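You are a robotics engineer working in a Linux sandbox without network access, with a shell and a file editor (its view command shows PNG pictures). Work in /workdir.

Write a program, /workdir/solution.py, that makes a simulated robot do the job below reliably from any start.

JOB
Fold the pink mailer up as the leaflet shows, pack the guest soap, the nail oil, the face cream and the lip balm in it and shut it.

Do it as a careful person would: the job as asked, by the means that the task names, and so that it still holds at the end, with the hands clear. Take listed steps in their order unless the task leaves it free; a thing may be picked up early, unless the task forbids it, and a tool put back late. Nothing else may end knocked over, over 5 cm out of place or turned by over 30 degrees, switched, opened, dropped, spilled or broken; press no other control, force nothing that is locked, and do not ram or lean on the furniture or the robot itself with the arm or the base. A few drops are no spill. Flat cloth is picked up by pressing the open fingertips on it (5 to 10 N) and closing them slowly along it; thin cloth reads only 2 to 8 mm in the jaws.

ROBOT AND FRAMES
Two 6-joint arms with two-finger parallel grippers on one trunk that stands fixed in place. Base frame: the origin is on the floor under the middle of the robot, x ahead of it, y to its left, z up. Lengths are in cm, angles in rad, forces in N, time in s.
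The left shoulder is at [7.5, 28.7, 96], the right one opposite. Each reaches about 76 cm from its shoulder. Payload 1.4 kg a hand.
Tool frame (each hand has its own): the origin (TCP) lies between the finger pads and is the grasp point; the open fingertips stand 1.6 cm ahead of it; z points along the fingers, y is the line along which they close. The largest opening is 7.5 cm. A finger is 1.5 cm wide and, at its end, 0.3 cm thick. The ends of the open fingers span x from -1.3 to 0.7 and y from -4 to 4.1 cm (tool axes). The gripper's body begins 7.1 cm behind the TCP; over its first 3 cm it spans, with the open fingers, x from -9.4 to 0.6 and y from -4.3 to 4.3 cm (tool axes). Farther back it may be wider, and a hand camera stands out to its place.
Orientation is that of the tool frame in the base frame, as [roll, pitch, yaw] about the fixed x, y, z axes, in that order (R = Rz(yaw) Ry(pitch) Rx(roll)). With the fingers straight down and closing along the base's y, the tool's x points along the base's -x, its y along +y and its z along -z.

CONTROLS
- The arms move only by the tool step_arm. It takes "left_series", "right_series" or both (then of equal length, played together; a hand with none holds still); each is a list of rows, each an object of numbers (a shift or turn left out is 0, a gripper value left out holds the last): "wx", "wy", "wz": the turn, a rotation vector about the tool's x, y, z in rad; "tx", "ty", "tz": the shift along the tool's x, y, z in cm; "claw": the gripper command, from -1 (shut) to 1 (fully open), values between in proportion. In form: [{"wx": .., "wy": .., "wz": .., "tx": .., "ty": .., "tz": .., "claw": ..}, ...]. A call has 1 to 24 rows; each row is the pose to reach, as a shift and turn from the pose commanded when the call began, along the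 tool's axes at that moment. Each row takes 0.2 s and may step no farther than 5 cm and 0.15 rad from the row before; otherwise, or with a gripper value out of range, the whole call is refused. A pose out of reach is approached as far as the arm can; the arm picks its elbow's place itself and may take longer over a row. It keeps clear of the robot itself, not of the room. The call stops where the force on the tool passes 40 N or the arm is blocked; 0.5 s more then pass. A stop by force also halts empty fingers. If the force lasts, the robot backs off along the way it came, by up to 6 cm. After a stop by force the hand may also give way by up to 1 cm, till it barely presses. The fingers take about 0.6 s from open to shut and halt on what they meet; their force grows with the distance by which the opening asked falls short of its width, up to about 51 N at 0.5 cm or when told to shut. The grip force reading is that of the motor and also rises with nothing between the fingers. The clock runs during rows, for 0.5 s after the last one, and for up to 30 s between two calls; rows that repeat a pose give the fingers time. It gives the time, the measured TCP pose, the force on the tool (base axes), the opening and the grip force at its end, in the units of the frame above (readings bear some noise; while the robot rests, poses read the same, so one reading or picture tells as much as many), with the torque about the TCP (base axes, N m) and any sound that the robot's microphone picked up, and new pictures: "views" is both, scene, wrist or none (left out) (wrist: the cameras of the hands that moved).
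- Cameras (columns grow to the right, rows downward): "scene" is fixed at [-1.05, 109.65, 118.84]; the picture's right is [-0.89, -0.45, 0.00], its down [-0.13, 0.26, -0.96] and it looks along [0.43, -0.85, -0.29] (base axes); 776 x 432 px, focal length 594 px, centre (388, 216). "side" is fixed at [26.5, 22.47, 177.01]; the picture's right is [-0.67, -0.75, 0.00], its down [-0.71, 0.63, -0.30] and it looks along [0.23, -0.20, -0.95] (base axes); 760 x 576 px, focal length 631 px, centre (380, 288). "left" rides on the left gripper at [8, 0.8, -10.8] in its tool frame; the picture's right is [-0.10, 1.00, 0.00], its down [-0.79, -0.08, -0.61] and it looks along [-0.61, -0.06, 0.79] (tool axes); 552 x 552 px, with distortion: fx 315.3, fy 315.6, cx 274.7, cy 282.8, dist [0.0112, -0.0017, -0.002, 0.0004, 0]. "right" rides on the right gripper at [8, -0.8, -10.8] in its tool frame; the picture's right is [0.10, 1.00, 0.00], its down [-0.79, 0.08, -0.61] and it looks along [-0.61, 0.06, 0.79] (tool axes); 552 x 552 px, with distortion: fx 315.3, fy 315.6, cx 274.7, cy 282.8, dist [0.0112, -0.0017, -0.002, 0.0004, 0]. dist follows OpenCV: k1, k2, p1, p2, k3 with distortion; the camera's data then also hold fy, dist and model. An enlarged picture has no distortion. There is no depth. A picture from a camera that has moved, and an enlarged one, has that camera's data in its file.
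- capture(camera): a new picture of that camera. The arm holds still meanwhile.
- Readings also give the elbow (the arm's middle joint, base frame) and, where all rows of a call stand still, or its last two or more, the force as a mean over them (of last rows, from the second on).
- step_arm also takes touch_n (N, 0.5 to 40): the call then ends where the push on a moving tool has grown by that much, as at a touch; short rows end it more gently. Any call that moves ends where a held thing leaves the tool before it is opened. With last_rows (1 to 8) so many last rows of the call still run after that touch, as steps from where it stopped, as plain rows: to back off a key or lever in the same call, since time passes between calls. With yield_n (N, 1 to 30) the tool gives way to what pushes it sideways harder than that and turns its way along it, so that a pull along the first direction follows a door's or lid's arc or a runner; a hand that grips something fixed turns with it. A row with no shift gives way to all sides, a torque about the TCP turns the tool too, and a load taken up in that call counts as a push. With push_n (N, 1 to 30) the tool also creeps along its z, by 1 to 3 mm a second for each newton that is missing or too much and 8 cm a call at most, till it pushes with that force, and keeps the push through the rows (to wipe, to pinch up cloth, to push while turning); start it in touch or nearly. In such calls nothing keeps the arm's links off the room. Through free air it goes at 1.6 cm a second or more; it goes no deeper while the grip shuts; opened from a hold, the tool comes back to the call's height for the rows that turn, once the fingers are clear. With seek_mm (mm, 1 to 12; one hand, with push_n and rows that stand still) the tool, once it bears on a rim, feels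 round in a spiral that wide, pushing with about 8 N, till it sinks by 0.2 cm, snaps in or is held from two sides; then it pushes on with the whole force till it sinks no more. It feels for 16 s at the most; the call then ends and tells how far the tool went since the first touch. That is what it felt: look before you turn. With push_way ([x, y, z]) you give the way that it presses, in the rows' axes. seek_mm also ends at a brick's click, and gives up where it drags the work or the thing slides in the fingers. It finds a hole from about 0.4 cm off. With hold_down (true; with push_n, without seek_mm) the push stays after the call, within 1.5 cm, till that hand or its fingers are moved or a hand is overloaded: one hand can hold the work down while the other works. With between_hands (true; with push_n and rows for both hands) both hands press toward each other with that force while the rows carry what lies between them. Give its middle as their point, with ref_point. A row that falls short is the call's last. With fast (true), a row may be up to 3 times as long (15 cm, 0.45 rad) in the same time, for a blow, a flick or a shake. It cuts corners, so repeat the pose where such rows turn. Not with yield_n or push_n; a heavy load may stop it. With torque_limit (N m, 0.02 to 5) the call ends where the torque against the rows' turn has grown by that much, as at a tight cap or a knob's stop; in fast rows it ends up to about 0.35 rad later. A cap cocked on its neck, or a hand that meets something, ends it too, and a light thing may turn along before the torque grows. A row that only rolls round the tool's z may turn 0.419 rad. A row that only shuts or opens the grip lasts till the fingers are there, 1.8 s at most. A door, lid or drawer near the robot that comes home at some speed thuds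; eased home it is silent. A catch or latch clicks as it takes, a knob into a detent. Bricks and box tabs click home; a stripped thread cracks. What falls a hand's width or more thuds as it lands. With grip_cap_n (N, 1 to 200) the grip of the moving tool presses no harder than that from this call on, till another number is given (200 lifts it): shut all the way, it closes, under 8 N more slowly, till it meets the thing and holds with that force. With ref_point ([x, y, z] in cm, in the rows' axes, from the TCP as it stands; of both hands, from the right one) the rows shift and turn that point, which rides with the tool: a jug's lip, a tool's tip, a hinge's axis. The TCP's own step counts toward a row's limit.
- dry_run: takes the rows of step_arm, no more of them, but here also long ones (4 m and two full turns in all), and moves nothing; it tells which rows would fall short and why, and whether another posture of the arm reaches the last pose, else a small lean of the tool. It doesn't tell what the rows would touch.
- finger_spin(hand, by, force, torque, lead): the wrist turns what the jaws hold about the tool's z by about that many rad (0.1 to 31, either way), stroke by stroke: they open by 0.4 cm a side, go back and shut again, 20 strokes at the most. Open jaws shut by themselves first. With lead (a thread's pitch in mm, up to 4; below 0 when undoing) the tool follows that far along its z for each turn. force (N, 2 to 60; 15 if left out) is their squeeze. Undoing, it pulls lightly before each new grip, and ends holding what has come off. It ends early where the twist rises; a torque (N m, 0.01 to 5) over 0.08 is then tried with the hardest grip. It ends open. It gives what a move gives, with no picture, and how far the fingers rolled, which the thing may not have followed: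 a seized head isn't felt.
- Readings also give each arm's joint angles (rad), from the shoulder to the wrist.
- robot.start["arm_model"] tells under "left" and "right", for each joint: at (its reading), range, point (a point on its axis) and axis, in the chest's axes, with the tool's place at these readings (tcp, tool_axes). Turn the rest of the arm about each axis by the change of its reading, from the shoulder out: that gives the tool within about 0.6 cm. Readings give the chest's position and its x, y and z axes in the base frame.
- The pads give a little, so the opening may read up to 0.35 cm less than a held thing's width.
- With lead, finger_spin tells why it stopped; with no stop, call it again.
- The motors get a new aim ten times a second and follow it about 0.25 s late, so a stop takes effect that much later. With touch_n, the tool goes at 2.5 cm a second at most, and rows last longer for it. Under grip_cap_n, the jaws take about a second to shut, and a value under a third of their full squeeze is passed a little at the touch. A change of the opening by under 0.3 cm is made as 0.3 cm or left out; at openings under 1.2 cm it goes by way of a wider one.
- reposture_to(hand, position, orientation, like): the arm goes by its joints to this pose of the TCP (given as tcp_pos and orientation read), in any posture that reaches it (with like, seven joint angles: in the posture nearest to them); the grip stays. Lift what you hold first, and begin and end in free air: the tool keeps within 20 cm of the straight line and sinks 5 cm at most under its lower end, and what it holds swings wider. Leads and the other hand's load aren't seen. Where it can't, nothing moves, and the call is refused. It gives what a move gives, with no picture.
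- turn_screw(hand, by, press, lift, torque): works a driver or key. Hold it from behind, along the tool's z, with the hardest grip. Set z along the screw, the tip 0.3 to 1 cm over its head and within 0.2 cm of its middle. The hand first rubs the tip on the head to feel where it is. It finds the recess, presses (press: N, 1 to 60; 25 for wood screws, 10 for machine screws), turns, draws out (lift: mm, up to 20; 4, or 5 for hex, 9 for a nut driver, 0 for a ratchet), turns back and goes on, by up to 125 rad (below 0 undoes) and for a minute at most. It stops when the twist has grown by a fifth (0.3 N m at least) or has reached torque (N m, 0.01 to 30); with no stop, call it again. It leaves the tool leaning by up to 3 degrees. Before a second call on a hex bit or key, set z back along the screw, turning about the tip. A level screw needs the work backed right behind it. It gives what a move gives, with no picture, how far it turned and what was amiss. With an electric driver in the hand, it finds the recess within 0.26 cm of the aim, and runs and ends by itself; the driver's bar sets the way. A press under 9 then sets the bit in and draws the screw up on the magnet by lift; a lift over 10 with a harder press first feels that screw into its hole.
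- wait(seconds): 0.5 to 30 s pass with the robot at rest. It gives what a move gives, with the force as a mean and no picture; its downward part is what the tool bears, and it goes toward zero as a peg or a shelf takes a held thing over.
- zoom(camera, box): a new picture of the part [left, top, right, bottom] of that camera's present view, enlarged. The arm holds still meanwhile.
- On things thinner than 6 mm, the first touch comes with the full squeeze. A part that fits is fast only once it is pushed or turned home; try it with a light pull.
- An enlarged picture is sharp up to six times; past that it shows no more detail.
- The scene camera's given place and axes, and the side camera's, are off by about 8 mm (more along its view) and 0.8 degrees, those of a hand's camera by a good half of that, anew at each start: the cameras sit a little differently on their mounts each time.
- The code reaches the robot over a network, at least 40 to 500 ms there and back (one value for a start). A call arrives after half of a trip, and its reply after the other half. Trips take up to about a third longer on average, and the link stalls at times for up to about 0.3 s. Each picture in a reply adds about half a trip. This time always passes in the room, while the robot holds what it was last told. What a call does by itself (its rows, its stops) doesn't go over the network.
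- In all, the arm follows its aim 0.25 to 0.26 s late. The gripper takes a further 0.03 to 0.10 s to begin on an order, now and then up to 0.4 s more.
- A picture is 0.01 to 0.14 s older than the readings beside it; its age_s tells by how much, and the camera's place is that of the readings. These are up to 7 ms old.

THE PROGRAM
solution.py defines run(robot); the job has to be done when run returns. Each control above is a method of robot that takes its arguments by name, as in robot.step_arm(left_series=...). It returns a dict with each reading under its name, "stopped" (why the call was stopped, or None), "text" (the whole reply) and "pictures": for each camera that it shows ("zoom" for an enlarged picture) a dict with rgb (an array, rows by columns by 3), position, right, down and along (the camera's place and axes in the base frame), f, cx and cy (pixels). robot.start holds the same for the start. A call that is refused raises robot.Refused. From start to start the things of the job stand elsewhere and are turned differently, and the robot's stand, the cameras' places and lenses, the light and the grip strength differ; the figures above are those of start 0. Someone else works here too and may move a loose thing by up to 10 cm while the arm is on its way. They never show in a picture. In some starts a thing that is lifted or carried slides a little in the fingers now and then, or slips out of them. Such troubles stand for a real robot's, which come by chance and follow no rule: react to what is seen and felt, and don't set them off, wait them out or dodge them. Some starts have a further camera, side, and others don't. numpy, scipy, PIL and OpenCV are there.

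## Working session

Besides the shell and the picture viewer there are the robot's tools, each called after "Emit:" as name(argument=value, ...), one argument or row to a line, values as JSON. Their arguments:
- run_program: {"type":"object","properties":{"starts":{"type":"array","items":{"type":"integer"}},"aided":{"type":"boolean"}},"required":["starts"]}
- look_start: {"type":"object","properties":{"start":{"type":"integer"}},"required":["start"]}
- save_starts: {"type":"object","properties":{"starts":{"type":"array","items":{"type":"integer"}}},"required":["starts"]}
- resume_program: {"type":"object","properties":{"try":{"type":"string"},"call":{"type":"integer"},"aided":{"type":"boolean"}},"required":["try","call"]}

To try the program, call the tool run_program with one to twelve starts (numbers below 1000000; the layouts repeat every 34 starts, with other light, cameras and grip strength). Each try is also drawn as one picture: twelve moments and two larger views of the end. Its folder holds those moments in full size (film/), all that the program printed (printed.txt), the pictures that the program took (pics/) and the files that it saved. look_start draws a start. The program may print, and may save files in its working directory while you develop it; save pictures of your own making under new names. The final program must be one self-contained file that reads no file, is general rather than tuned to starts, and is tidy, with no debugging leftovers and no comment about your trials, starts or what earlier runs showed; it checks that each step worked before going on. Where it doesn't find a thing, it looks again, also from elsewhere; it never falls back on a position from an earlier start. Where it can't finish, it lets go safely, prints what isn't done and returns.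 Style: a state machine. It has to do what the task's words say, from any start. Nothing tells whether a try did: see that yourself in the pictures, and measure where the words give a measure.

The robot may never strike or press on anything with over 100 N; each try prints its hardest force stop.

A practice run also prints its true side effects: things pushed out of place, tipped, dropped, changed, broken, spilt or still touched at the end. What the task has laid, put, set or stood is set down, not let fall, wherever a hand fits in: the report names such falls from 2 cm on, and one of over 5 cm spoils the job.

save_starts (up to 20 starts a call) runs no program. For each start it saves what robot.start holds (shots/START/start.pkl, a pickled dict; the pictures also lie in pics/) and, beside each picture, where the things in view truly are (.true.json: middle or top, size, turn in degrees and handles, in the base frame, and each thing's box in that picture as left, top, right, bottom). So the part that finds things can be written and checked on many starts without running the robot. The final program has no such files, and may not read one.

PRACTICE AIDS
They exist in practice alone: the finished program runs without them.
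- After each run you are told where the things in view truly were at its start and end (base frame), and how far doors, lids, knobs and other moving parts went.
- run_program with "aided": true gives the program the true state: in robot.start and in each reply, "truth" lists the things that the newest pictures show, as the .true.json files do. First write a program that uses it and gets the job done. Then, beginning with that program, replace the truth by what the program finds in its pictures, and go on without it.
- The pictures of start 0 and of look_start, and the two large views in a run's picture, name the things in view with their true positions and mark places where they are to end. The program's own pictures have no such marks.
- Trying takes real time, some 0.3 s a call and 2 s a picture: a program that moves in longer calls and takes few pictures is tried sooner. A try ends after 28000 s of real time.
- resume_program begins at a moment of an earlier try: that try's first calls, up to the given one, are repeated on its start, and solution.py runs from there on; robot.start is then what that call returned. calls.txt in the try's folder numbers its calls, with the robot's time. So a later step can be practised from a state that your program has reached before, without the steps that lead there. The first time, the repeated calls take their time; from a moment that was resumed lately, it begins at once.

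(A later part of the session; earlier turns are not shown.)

```bash
cd /workdir && wc -l src/*.py dev/*.py
```

```text
   208 src/a_base.py
   161 src/b_box.py
   272 src/c_vision.py
   119 src/d_room.py
   200 src/e_rig.py
   400 src/f_strokes.py
   129 src/g_plan.py
   218 src/h_bench.py
    35 dev/armfit.py
    24 dev/armfit2.py
    25 dev/box.py
    19 dev/cam.py
     7 dev/ck.py
    58 dev/dbg.py
    69 dev/devc.py
    16 dev/e1.py
    12 dev/e2.py
    17 dev/e3.py
    23 dev/e4.py
    25 dev/e5.py
    27 dev/e6.py
    17 dev/e7.py
    32 dev/e8.py
    15 dev/ed.py
    51 dev/f1.py
     5 dev/f2.py
    24 dev/f3.py
    18 dev/f4.py
    29 dev/f5.py
    27 dev/f6.py
     5 dev/f7.py
    16 dev/f8.py
    28 dev/f9.py
    26 dev/fake.py
    15 dev/g1.py
    20 dev/g2.py
    13 dev/head.py
    30 dev/kin.py
    28 dev/m.py
    18 dev/off.py
    97 dev/pnp.py
    15 dev/r.py
    12 dev/sheet.py
    15 dev/t0.py
     6 dev/t1.py
     6 dev/t2.py
     8 dev/t3.py
    13 dev/tool_starts.py
    10 dev/tw.py
   131 dev/twin.py
    67 dev/x.py
    16 dev/zs.py
  2877 total
```

```bash
cd /workdir && cat src/f_strokes.py
```

```text
# ---------------------------------------------------------------- strokes

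def hand_pose(at, heading=0, lean=0, pitch=0, twist=0, outer=0):
    """The tool poses that put the fingertips at a point; angles are in degrees.

    The heading (from v) tells which way is outward. The hand leans that way, pitches in the plane of its
    fingers and twists about its own axis. The point lies `outer` cm outward of the middle between the tips.
    """
    corner = 0.6 * np.abs(np.sin(pitch * DEG))
    return (shift(*np.transpose(at)) @ turn(EZ, heading * DEG) @ turn(EX, -lean * DEG) @ shift(0, -outer, corner)
            @ turn(EY, pitch * DEG) @ shift(z=TIP) @ turn(EZ, twist * DEG) @ DOWN)


def spot(u, v, z):
    return np.column_stack(np.broadcast_arrays(u, v, z))


def steps(first, last, most):
    """Evenly spaced values after the first, up to the last."""
    return np.linspace(first, last, int(np.ceil(abs(last - first) / most)) + 1)[1:]


def heading_of(direction):
    return np.arctan2(-direction[0], direction[1]) / DEG


def rest_angle(angle, dwell=0.0):
    """Where a crease springs back to after it was held at an angle for so long."""
    return (0.66 - 0.12 * np.exp(-dwell / 7)) * (angle - 12)


def effort(rest, angle):
    """The share of its full moment with which a crease that rests at one angle resists being held at another."""
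    return np.clip((angle - rest) / (12 + 0.6 * rest), -1, 1)


def side_parts(side):
    return [name for name in NAMES if side in name and 'wing' not in name]


def card_gaps(mailer, poses, openings, touched=(), behind=0.0):
    """How far hands stay from the card, but for fingertips on the touched panels; gaps near the tips count for more."""
    back, radii = BEHIND_TIP[:len(HAND_BALLS)], HAND_BALLS[:, 3]
    balls = hand_balls(mailer.pose @ poses, openings)
    distance = np.minimum(mailer.distance(balls, [name for name in NAMES if name not in touched]),
                          np.where(back > behind, mailer.distance(balls, touched), np.inf))
    return ((distance - radii) * np.clip(7 / back, 1, 3)).min(-1)


@dataclasses.dataclass
class Key:
    """A moment of a stroke: the mailer's shape, and pose, opening and push for each of the stroke's ways."""
    shape: Mailer
    pose: np.ndarray = None
    opening: np.ndarray = 0.0
    force: np.ndarray = 0.0
    touched: tuple = ()
    behind: float = 4.5
    pace: float = 1.0
    dwell: float = 0.0
    held: bool = True
    steered: bool = False


class Stroke:
    """Many ways for a hand to make one stroke on the mailer, while the other hand may hold it down."""

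    def __init__(self, mailer, random, count, **first):
        self.mailer, self.random, self.count = mailer, random, count
        self.holding = lambda: holding_down(self, (-11, -21), (22, 21))
        self.latest, self.keys, self.pause = Key(mailer, **first), [], None
        self.gaps, self.costs = np.full(count, 9.0), np.zeros(count)

    def between(self, low, high):
        return self.random.uniform(low, high, self.count)

    def either(self, *values):
        return self.random.choice(values, self.count)

    def add(self, **changes):
        key = self.latest = dataclasses.replace(self.latest, **{'dwell': 0.0, **changes})
        key.opening, key.force = np.broadcast_to(key.opening, self.count), np.broadcast_to(key.force, (self.count, 3))
        self.keys.append(key)
        if changes.keys() & {'shape', 'pose', 'opening'}:
            self.keep_clear(key.shape)

    def hold_during(self, work, force):
        """The hand presses down, and pauses while the other one works."""
        self.add(force=-force * EZ, pace=1.3)
        self.pause = len(self.keys) - 1
        for key in work.keys[::-2]:
            if key.held:
                self.keep_clear(key.shape)
        self.add(force=0.0)

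    def keep_clear(self, shape):
        key, clear = self.latest, self.gaps > 0
        gaps = card_gaps(shape, key.pose[clear], key.opening[clear], key.touched, key.behind)
        self.gaps[clear] = np.minimum(self.gaps[clear], gaps)

    def leg(self, way, k):
        """The poses, openings and forces of the rows that lead to key k."""
        last, key = self.keys[k - 1:k + 1]
        begin, end = last.pose[way] @ shift(z=TIP), key.pose[way] @ shift(z=TIP)
        move = as_six(inv(begin) @ end)
        size = max(np.linalg.norm(move[:3]), np.linalg.norm(move[3:]) / 0.1, abs(key.opening[way] - last.opening[way]) / 1.2,
                   np.linalg.norm(key.force[way] - last.force[way]) / 2.5, 0.01)
        count = [np.ceil(size / key.pace)]
        return (np.array([begin @ nudge(six) @ shift(z=-TIP) for six in subdivided([0 * move, move], count)]),
                subdivided([last.opening[way], key.opening[way]], count), subdivided([last.force[way], key.force[way]], count))


def holding_down(work, low, high):
    """Both fingertips press on card between two corners that stays flat while the other hand works."""
    flat = np.flatnonzero(np.all([key.shape.frames()[:, 2, 2] > np.cos(8 * DEG) for key in work.keys if key.held], 0))
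    ways = work.random.uniform([*low, -180, -56, 2], [*high, 180, 30, 7], (80000, 5))
    for x, y in itertools.product((-1, 1), (-1j, 1j)):
        corner = ways[:, :2] @ [1, 1j] + (x + y * (ways[:, 4] / 2 + 0.7)) * np.exp(1j * ways[:, 2] * DEG)
        ways = ways[np.isin(panel_at(np.c_[corner.real, corner.imag]), flat)]
    u, v, heading, pitch, opening = ways[:10000].T
    stroke = Stroke(work.mailer, work.random, len(u), touched=np.array(NAMES)[flat], behind=6, opening=opening, pace=0.7)
    stroke.costs += np.maximum(np.maximum(np.abs(u) - HALF_DEPTH, np.abs(v) - HALF_WIDTH), 0) / 80
    for height in (3, 0):
        stroke.add(pose=hand_pose(spot(u, v, CARD + height), heading, 0, pitch))
    stroke.hold_during(work, 19)
    stroke.add(pose=stroke.keys[0].pose)
    return stroke


class Hook(Stroke):
    """The pad of the outer finger catches the edge of a panel and takes it along as a level crease folds."""

    def aim(self, crease, panel, edge, leans, pitches=(-50, 50), lying='base'):
        self.crease, self.panel, self.edge, self.lying = crease, panel, edge, lying
        self.away = np.cross(EZ, CREASE_AXIS[NAMES.index(panel)])
        self.lean, self.pitch, self.twist = self.between(*leans), self.between(*pitches), self.either(0, 180)
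        self.costs += np.abs(self.pitch) / pitches[1] / 3

    def move(self, angle, depth, push=0.0, squeeze=None, down=0.0, gap=0.0, raised=0.0, **changes):
        """The edge lies so deep on the pad, which pushes across the card, squeezes along it and presses down."""
        shape = self.mailer.changed({self.crease: angle}, lying=self.lying)
        opening = np.interp(angle, [15, 50], [WIDE, 2.5])
        frame = shape.frame(self.panel)
        along, normal = frame[:3, :3] @ self.away, frame[:3, 2]
        rise = np.arctan2(along[2], along @ self.away)
        slope = np.maximum((90 - self.lean) * DEG, rise)[:, None]
        tip = (apply(frame, self.edge) - depth * (np.cos(slope) * self.away + np.sin(slope) * EZ)
               - CARD / 2 * normal + gap * self.away + raised * EZ)
        lever = ((self.edge - CREASE_AT[NAMES.index(self.crease)]) @ self.away)[:, None] - depth * (slope == rise)
        push = push * CREASE_MOMENT[self.crease] / lever
        if squeeze is None:
            squeeze = push * np.tan(np.maximum(slope - rise + np.interp(angle, [60, 90, 125, 150], [-15, 15, 25, 15]) * DEG, 0))
        self.add(shape=shape, pose=hand_pose(tip, heading_of(self.away), self.lean, self.pitch, self.twist, opening / 2),
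                 opening=opening, force=push * normal - squeeze * along - down * EZ, **changes)

    def fold(self, angle, depth, dwell):
        """Folds the crease to an angle, and goes back with it till it is at rest."""
        start = self.mailer[self.crease]
        rest = max(rest_angle(angle, dwell), start)
        self.move(start, depth, gap=depth, raised=depth + 2)
        self.move(start, depth, gap=depth)
        for now in np.r_[start, steps(start, angle, 17)]:
            self.move(now, depth, effort(start, now), pace=0.9, dwell=dwell * (now == angle), steered=now > start)
        for now in steps(angle, rest, 25):
            self.move(now, depth, effort(rest, now), pace=1.0, steered=False)
        self.move(rest, depth, gap=2.0)
        self.move(rest, depth, gap=2.5, raised=depth + 2.5, pace=1.5)
        return self


def front_edge(stroke):
    return spot(-11.43, stroke.between(2.8, 7.3) * stroke.either(-1, 1), 0)


def turning_page(mailer, random):
    """With the lid held down, the front is lifted like a page, which breaks the back crease.

    The fingers then take the front wall and set it down upright, which breaks its crease too.
    """
    stroke = Hook(mailer, random, 1200, touched=('front', 'base'))
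    stroke.aim('back', 'front', front_edge(stroke), (6, 12), (-35, 35), 'back')
    stroke.holding = lambda: holding_down(stroke, (8, -12), (14, 12))

    def grip(back, front, opening=0.0, outer=0.0, lying='back', **changes):
        shape = mailer.changed({'back': back, 'front': front}, lying=lying)
        pose = hand_pose(stroke.edge + 2.8 * EX, heading_of(-EX), 90, stroke.pitch, stroke.twist, outer)
        stroke.add(shape=shape, pose=shape.frame('front') @ pose, opening=opening, **changes)

    start = max(mailer['back'], 9)
    if mailer['back'] < 7:
        stroke.move(0, 0, gap=0.35, raised=2.5)
        stroke.move(0, 0, gap=0.35, pace=0.7)
        stroke.move(0, 0, gap=0.35, down=2.5)
        stroke.move(0, 0, squeeze=2.5, down=2.5, pace=0.4)
        stroke.move(0, 0, squeeze=7, down=5.5, pace=0.8, dwell=0.1)
        stroke.move(0, 0, squeeze=7, pace=1.5)
        stroke.move(12, 0, 1, squeeze=7)
        stroke.move(32, 0, 1, squeeze=6.5, dwell=0.1)
        stroke.move(12, 0, squeeze=1)
        stroke.move(12, 0, gap=1.2)
    else:
        stroke.move(start, 2, gap=1.5, raised=4.5)
    stroke.move(start, 2, gap=1.2, pace=0.8)
    stroke.move(start, 2, squeeze=1.5)
    for now in steps(start, 62, 15):
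        stroke.move(now, 2, effort(start, now), dwell=0.1 * (now == 62))
    grip(78, 0, 2.5, 1.1, behind=6, force=[2, 0, 0])
    grip(78, 0, dwell=5)
    grip(58, 30, force=0.0)
    grip(35, 55)
    grip(0, 90, held=False)
    grip(35, 110, lying='base', dwell=6)
    grip(35, 80, lying='base')
    stroke.add(shape=mailer.changed({'back': 35, 'front': 60}), opening=4.5)
    stroke.add(pose=stroke.latest.pose @ shift(z=-5))
    return stroke


def raising_front(mailer, random, angle, dwell):
    stroke = Hook(mailer, random, 600, touched=('front',))
    stroke.aim('front', 'front', front_edge(stroke), (45 - min(mailer['front'], 60), 30))
    return stroke.fold(angle, 1.2, dwell)


def raising_back(mailer, random, angle, dwell):
    """The back wall is folded by way of a wing of the lid, whose creases are still stiff; one wing is kept flat."""
    stroke = Hook(mailer, random, 3000, touched=('left wing', 'right wing'))
    share = stroke.between(0.45, 0.7)
    sides = [s for side, s in SIDE.items() if mailer[f'{side} wing'] > mailer[f'{OTHER[side]} wing'] - 7 or mailer.rolled(side)]
    edge = spot(21.65 - 1.72 * share, stroke.either(*sides) * (8.2 + 4.87 * share), 0)
    stroke.aim('back', 'lid', edge, (25 - min(mailer['back'], 60), 45))
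    return stroke.fold(angle, 2.4, dwell)


class Pinch(Stroke):
    """The fingers take a panel by its faces and move with it."""

    def take(self, panel, at, away, pitches, depth, opening=3.5):
        self.panel, self.away, self.depth = panel, away, depth
        self.pitch = self.between(*pitches)
        self.grip = hand_pose(at - depth * away, heading_of(away), 90, self.pitch, self.either(0, 180))
        self.move(self.mailer, depth + 2.5, opening=opening, touched=(panel,), behind=depth + 3)
        self.move(self.mailer)
        self.add(opening=0.0, dwell=0.4)

    def move(self, shape, drawn=0.0, **changes):
        self.add(shape=shape, pose=shape.frame(self.panel) @ shift(*drawn * self.away) @ self.grip, **changes)

    def leave(self):
        self.add(opening=self.keys[0].opening, force=0.0, dwell=0.2, pace=1.0)
        self.move(self.latest.shape, self.depth + 2.5)
        return self


def taking_front(mailer, random, count=100):
    stroke = Pinch(mailer, random, count, held=False)
    stroke.take('front', spot(-11.43, stroke.between(-6, 6), 0), -EX, (-50, 50), 2.8)
    stroke.costs += np.abs(stroke.pitch) / 150
    return stroke


def tilting(mailer, random, side, angle):
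    """The mailer is tilted onto a side flap, which the table so bends up."""
    stroke, name = taking_front(mailer, random, 500), f'{side} outer'
    rest = rest_angle(angle, 5)
    for now in np.r_[steps(0, angle, 15), steps(angle, 0, 15)]:
        stroke.move(mailer.changed({name: now}, lying=name), dwell=5 * (now == angle))
    stroke.latest.shape = mailer.changed({name: rest})
    return stroke.leave()


def folding_ear(mailer, random, name, angle, dwell):
    return pushing(mailer, random, name, 4.2, (6.8, 7.7) if 'back' in name else (-7.7, -6.8), angle, dwell)


def pushing(mailer, random, name, radius, along, angle, dwell):
    """The tip of the shut fingers pushes a panel to an angle and lets it spring back."""
    stroke = Stroke(mailer, random, 30000, touched=(name,), behind=1.5)
    along, start = stroke.between(*along), mailer[name]
    way = np.sign(angle - start)
    rest = max(rest_angle(angle, dwell), start) if way > 0 else start
    first = np.array([stroke.between(-80, 80), stroke.between(-80, 80), stroke.between(-180, 180)])
    change = random.normal(0, abs(angle - start) / 4, first.shape)
    stroke.costs += np.linalg.norm(change, axis=0) / 400

    def move(now, push=0.0, gap=0.0, drawn=0.0, **changes):
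        lean, pitch, twist = first + change * (now - start) / (angle - start)
        pose = turn(EX, -lean * DEG) @ turn(EY, pitch * DEG) @ turn(EZ, twist * DEG)
        middle = mailer.by_crease(name, along, radius, now, -CARD / 2)
        normal = (mailer.by_crease(name, along, radius, now, way - CARD / 2) - middle)[0]
        offset = gap + CARD / 2 + np.abs(normal @ pose[:, :3, :3]) @ [0.6, 0.3, 0]
        stroke.add(shape=mailer.changed({name: now}), **changes,
                   force=-normal * abs(push) * CREASE_MOMENT[name] / radius,
                   pose=shift(*(middle + np.outer(offset, normal)).T) @ pose @ shift(z=TIP + drawn) @ DOWN)

    move(start, gap=1.2, drawn=5)
    move(start, gap=1.2)
    for now in np.r_[start, steps(start, angle, 20)]:
        move(now, effort(start, now), pace=0.6, dwell=dwell * (now == angle))
    for now in steps(angle, rest, 25):
        move(now, effort(rest, now), pace=0.7)
    move(rest, gap=1.2)
    move(rest, gap=1.2, drawn=5, pace=1.2)
    return stroke


def drawing_up(stroke, side, wall, twist, **changes):
    """The fingers take an ear of the front or the back wall and draw that wall upright."""
    shape, s, ear = stroke.latest.shape, SIDE[side], f'{side} {wall} ear'
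    u, pitches = (1.8, (30, 55)) if wall == 'back' else (-1.8, (10, 40))
    upright = shape.changed({wall: 92, ear: 90})
    grip = hand_pose((u, 9 * s, 2.6), heading_of(s * EY), 0, -s * stroke.between(*pitches), twist)
    first = shape.frame(ear) @ inv(upright.frame(ear)) @ grip
    stroke.add(pose=shift(z=3.5) @ first, opening=3.0, touched=side_parts(side), behind=7.5)
    stroke.add(pose=first)
    stroke.add(opening=0.0, pace=0.6)
    stroke.add(shape=upright, pose=grip, force=-5 * EZ, **changes)


def releasing(stroke, height):
    stroke.add(force=0.0, opening=3.5, pace=1.0)
    stroke.add(pose=shift(z=height) @ stroke.latest.pose, pace=1.4)


def holding_side(work, side):
    """The fingers hold a side by its double wall or, before that is rolled, by its front ear."""
    stroke, s = Stroke(work.mailer, work.random, 600), SIDE[side]
    if not work.mailer.rolled(side):
        drawing_up(stroke, side, 'front', stroke.either(0, 180))
    else:
        grip = hand_pose(spot(stroke.between(-2, 1.5), 9 * s, 2.0), heading_of(s * EY), 0, -s * stroke.between(5, 45), stroke.either(0, 180))
        stroke.add(pose=shift(z=5.5) @ grip, opening=3.5, touched=side_parts(side), behind=7.5)
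        stroke.add(pose=grip)
        stroke.add(opening=0.9, pace=0.5)
    stroke.hold_during(work, 15)
    releasing(stroke, 5.5)
    return stroke


def rolling_side(mailer, random, side):
    """The inner finger pushes a side flap up and over the ears; both close on the double wall and draw its tabs down."""
    names, s = [f'{side} {part}' for part in FLAP], SIDE[side]
    upright = mailer.changed({'front': 90, 'back': max(mailer['back'], 85)})
    stroke = Stroke(mailer, random, 2000)
    stroke.holding = lambda: holding_side(stroke, OTHER[side])
    u, pitch, twist, slant = stroke.between(-1, 1.5), -s * stroke.between(5, 45), stroke.either(0, 180), stroke.between(15, 40)
    if not mailer.rolled(OTHER[side]):
        stroke.latest.shape = mailer.changed({'front': 92})
        drawing_up(stroke, side, 'back', twist, dwell=2)
        releasing(stroke, 4.5)

    def move(angles, push, opening=5.0, offset=0j, **changes):
        shape, rise = upright.changed(zip(names, angles)), sum(angles)
        lean = slant * np.interp(rise, [100, 220], [1, 0])
        edge = shape.frame(names[2]) @ [0, s * 21.37, -CARD / 2, 1]
        tip = complex(s * edge[1], edge[2]) + offset - 1.3 * np.exp(1j * np.maximum(90 - lean, rise) * DEG)
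        force = 1j * push * np.exp(1j * rise * DEG)
        pose = hand_pose(spot(u, s * tip.real, tip.imag), heading_of(s * EY), lean, pitch, twist, -opening / 2 - np.interp(rise, [150, 190], [0.3, 0]))
        stroke.add(shape=shape, pose=pose, opening=opening, force=[0, s * force.real, force.imag], **changes)

    start = np.array([mailer[name] for name in names])
    move(start, 0, 0, -3 + 4j, touched=names, behind=4.5, pace=1.6)
    move(start, 0, 0, 2.5 + 4j)
    move(start, 0, 0, 2.0, pace=1.0)
    for now in np.r_[start[0], steps(start[0], 90, 15)]:
        move((now, *start[1:] + 5 * (now > start[0])), 0.8, np.interp(now, [45, 90], [0, 5]), pace=0.8)
    move((91, 22, 8), 1.6, pace=0.7, steered=True)
    move((91, 45, 12), 1.8)
    move((90, 70, 16), 2.0)
    move((89, 82, 30), 2.0)
    move((89, 85, 50), 2.2)
    move((90, 82, 72), 2.5)
    move((90, 78, 87), 2.5, 2.8)
    move((90, 68, 112), 0, 0.9, touched=side_parts(side))
    stroke.add(shape=upright.changed(zip(names, (90, 80, 100))), force=-18 * EZ, pace=1.0, dwell=1)
    stroke.add(force=-3 * EZ)
    move((90, 80, 100), 0, 4.0, 0.4j, steered=False)
    move((90, 80, 100), 0, 4.0, 7j)
    return stroke


def holding_ridge(work, side):
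    """The fingertips press on top of a rolled wall."""
    stroke = Stroke(work.mailer, work.random, 800, touched=side_parts(side), behind=4, pace=0.7)
    u, heading, pitch = stroke.between(-2, 1), stroke.either(-90, 90), stroke.between(-25, 25)
    stroke.costs += np.abs(pitch) / 60
    for height in (9.0, 6.25):
        stroke.add(pose=hand_pose(spot(u, 8.8 * SIDE[side], height), heading, 0, pitch), opening=3.0)
    stroke.hold_during(work, 20)
    stroke.add(pose=stroke.keys[0].pose)
    return stroke


def seating(mailer, random, side, wall):
    """A wall is pushed upright, so that its ears let the rolled side sink till its tabs click home."""
    stroke = (raising_front if wall == 'front' else raising_back)(mailer, random, 95, 4)
    stroke.holding = lambda: holding_ridge(stroke, side)
    return stroke
```

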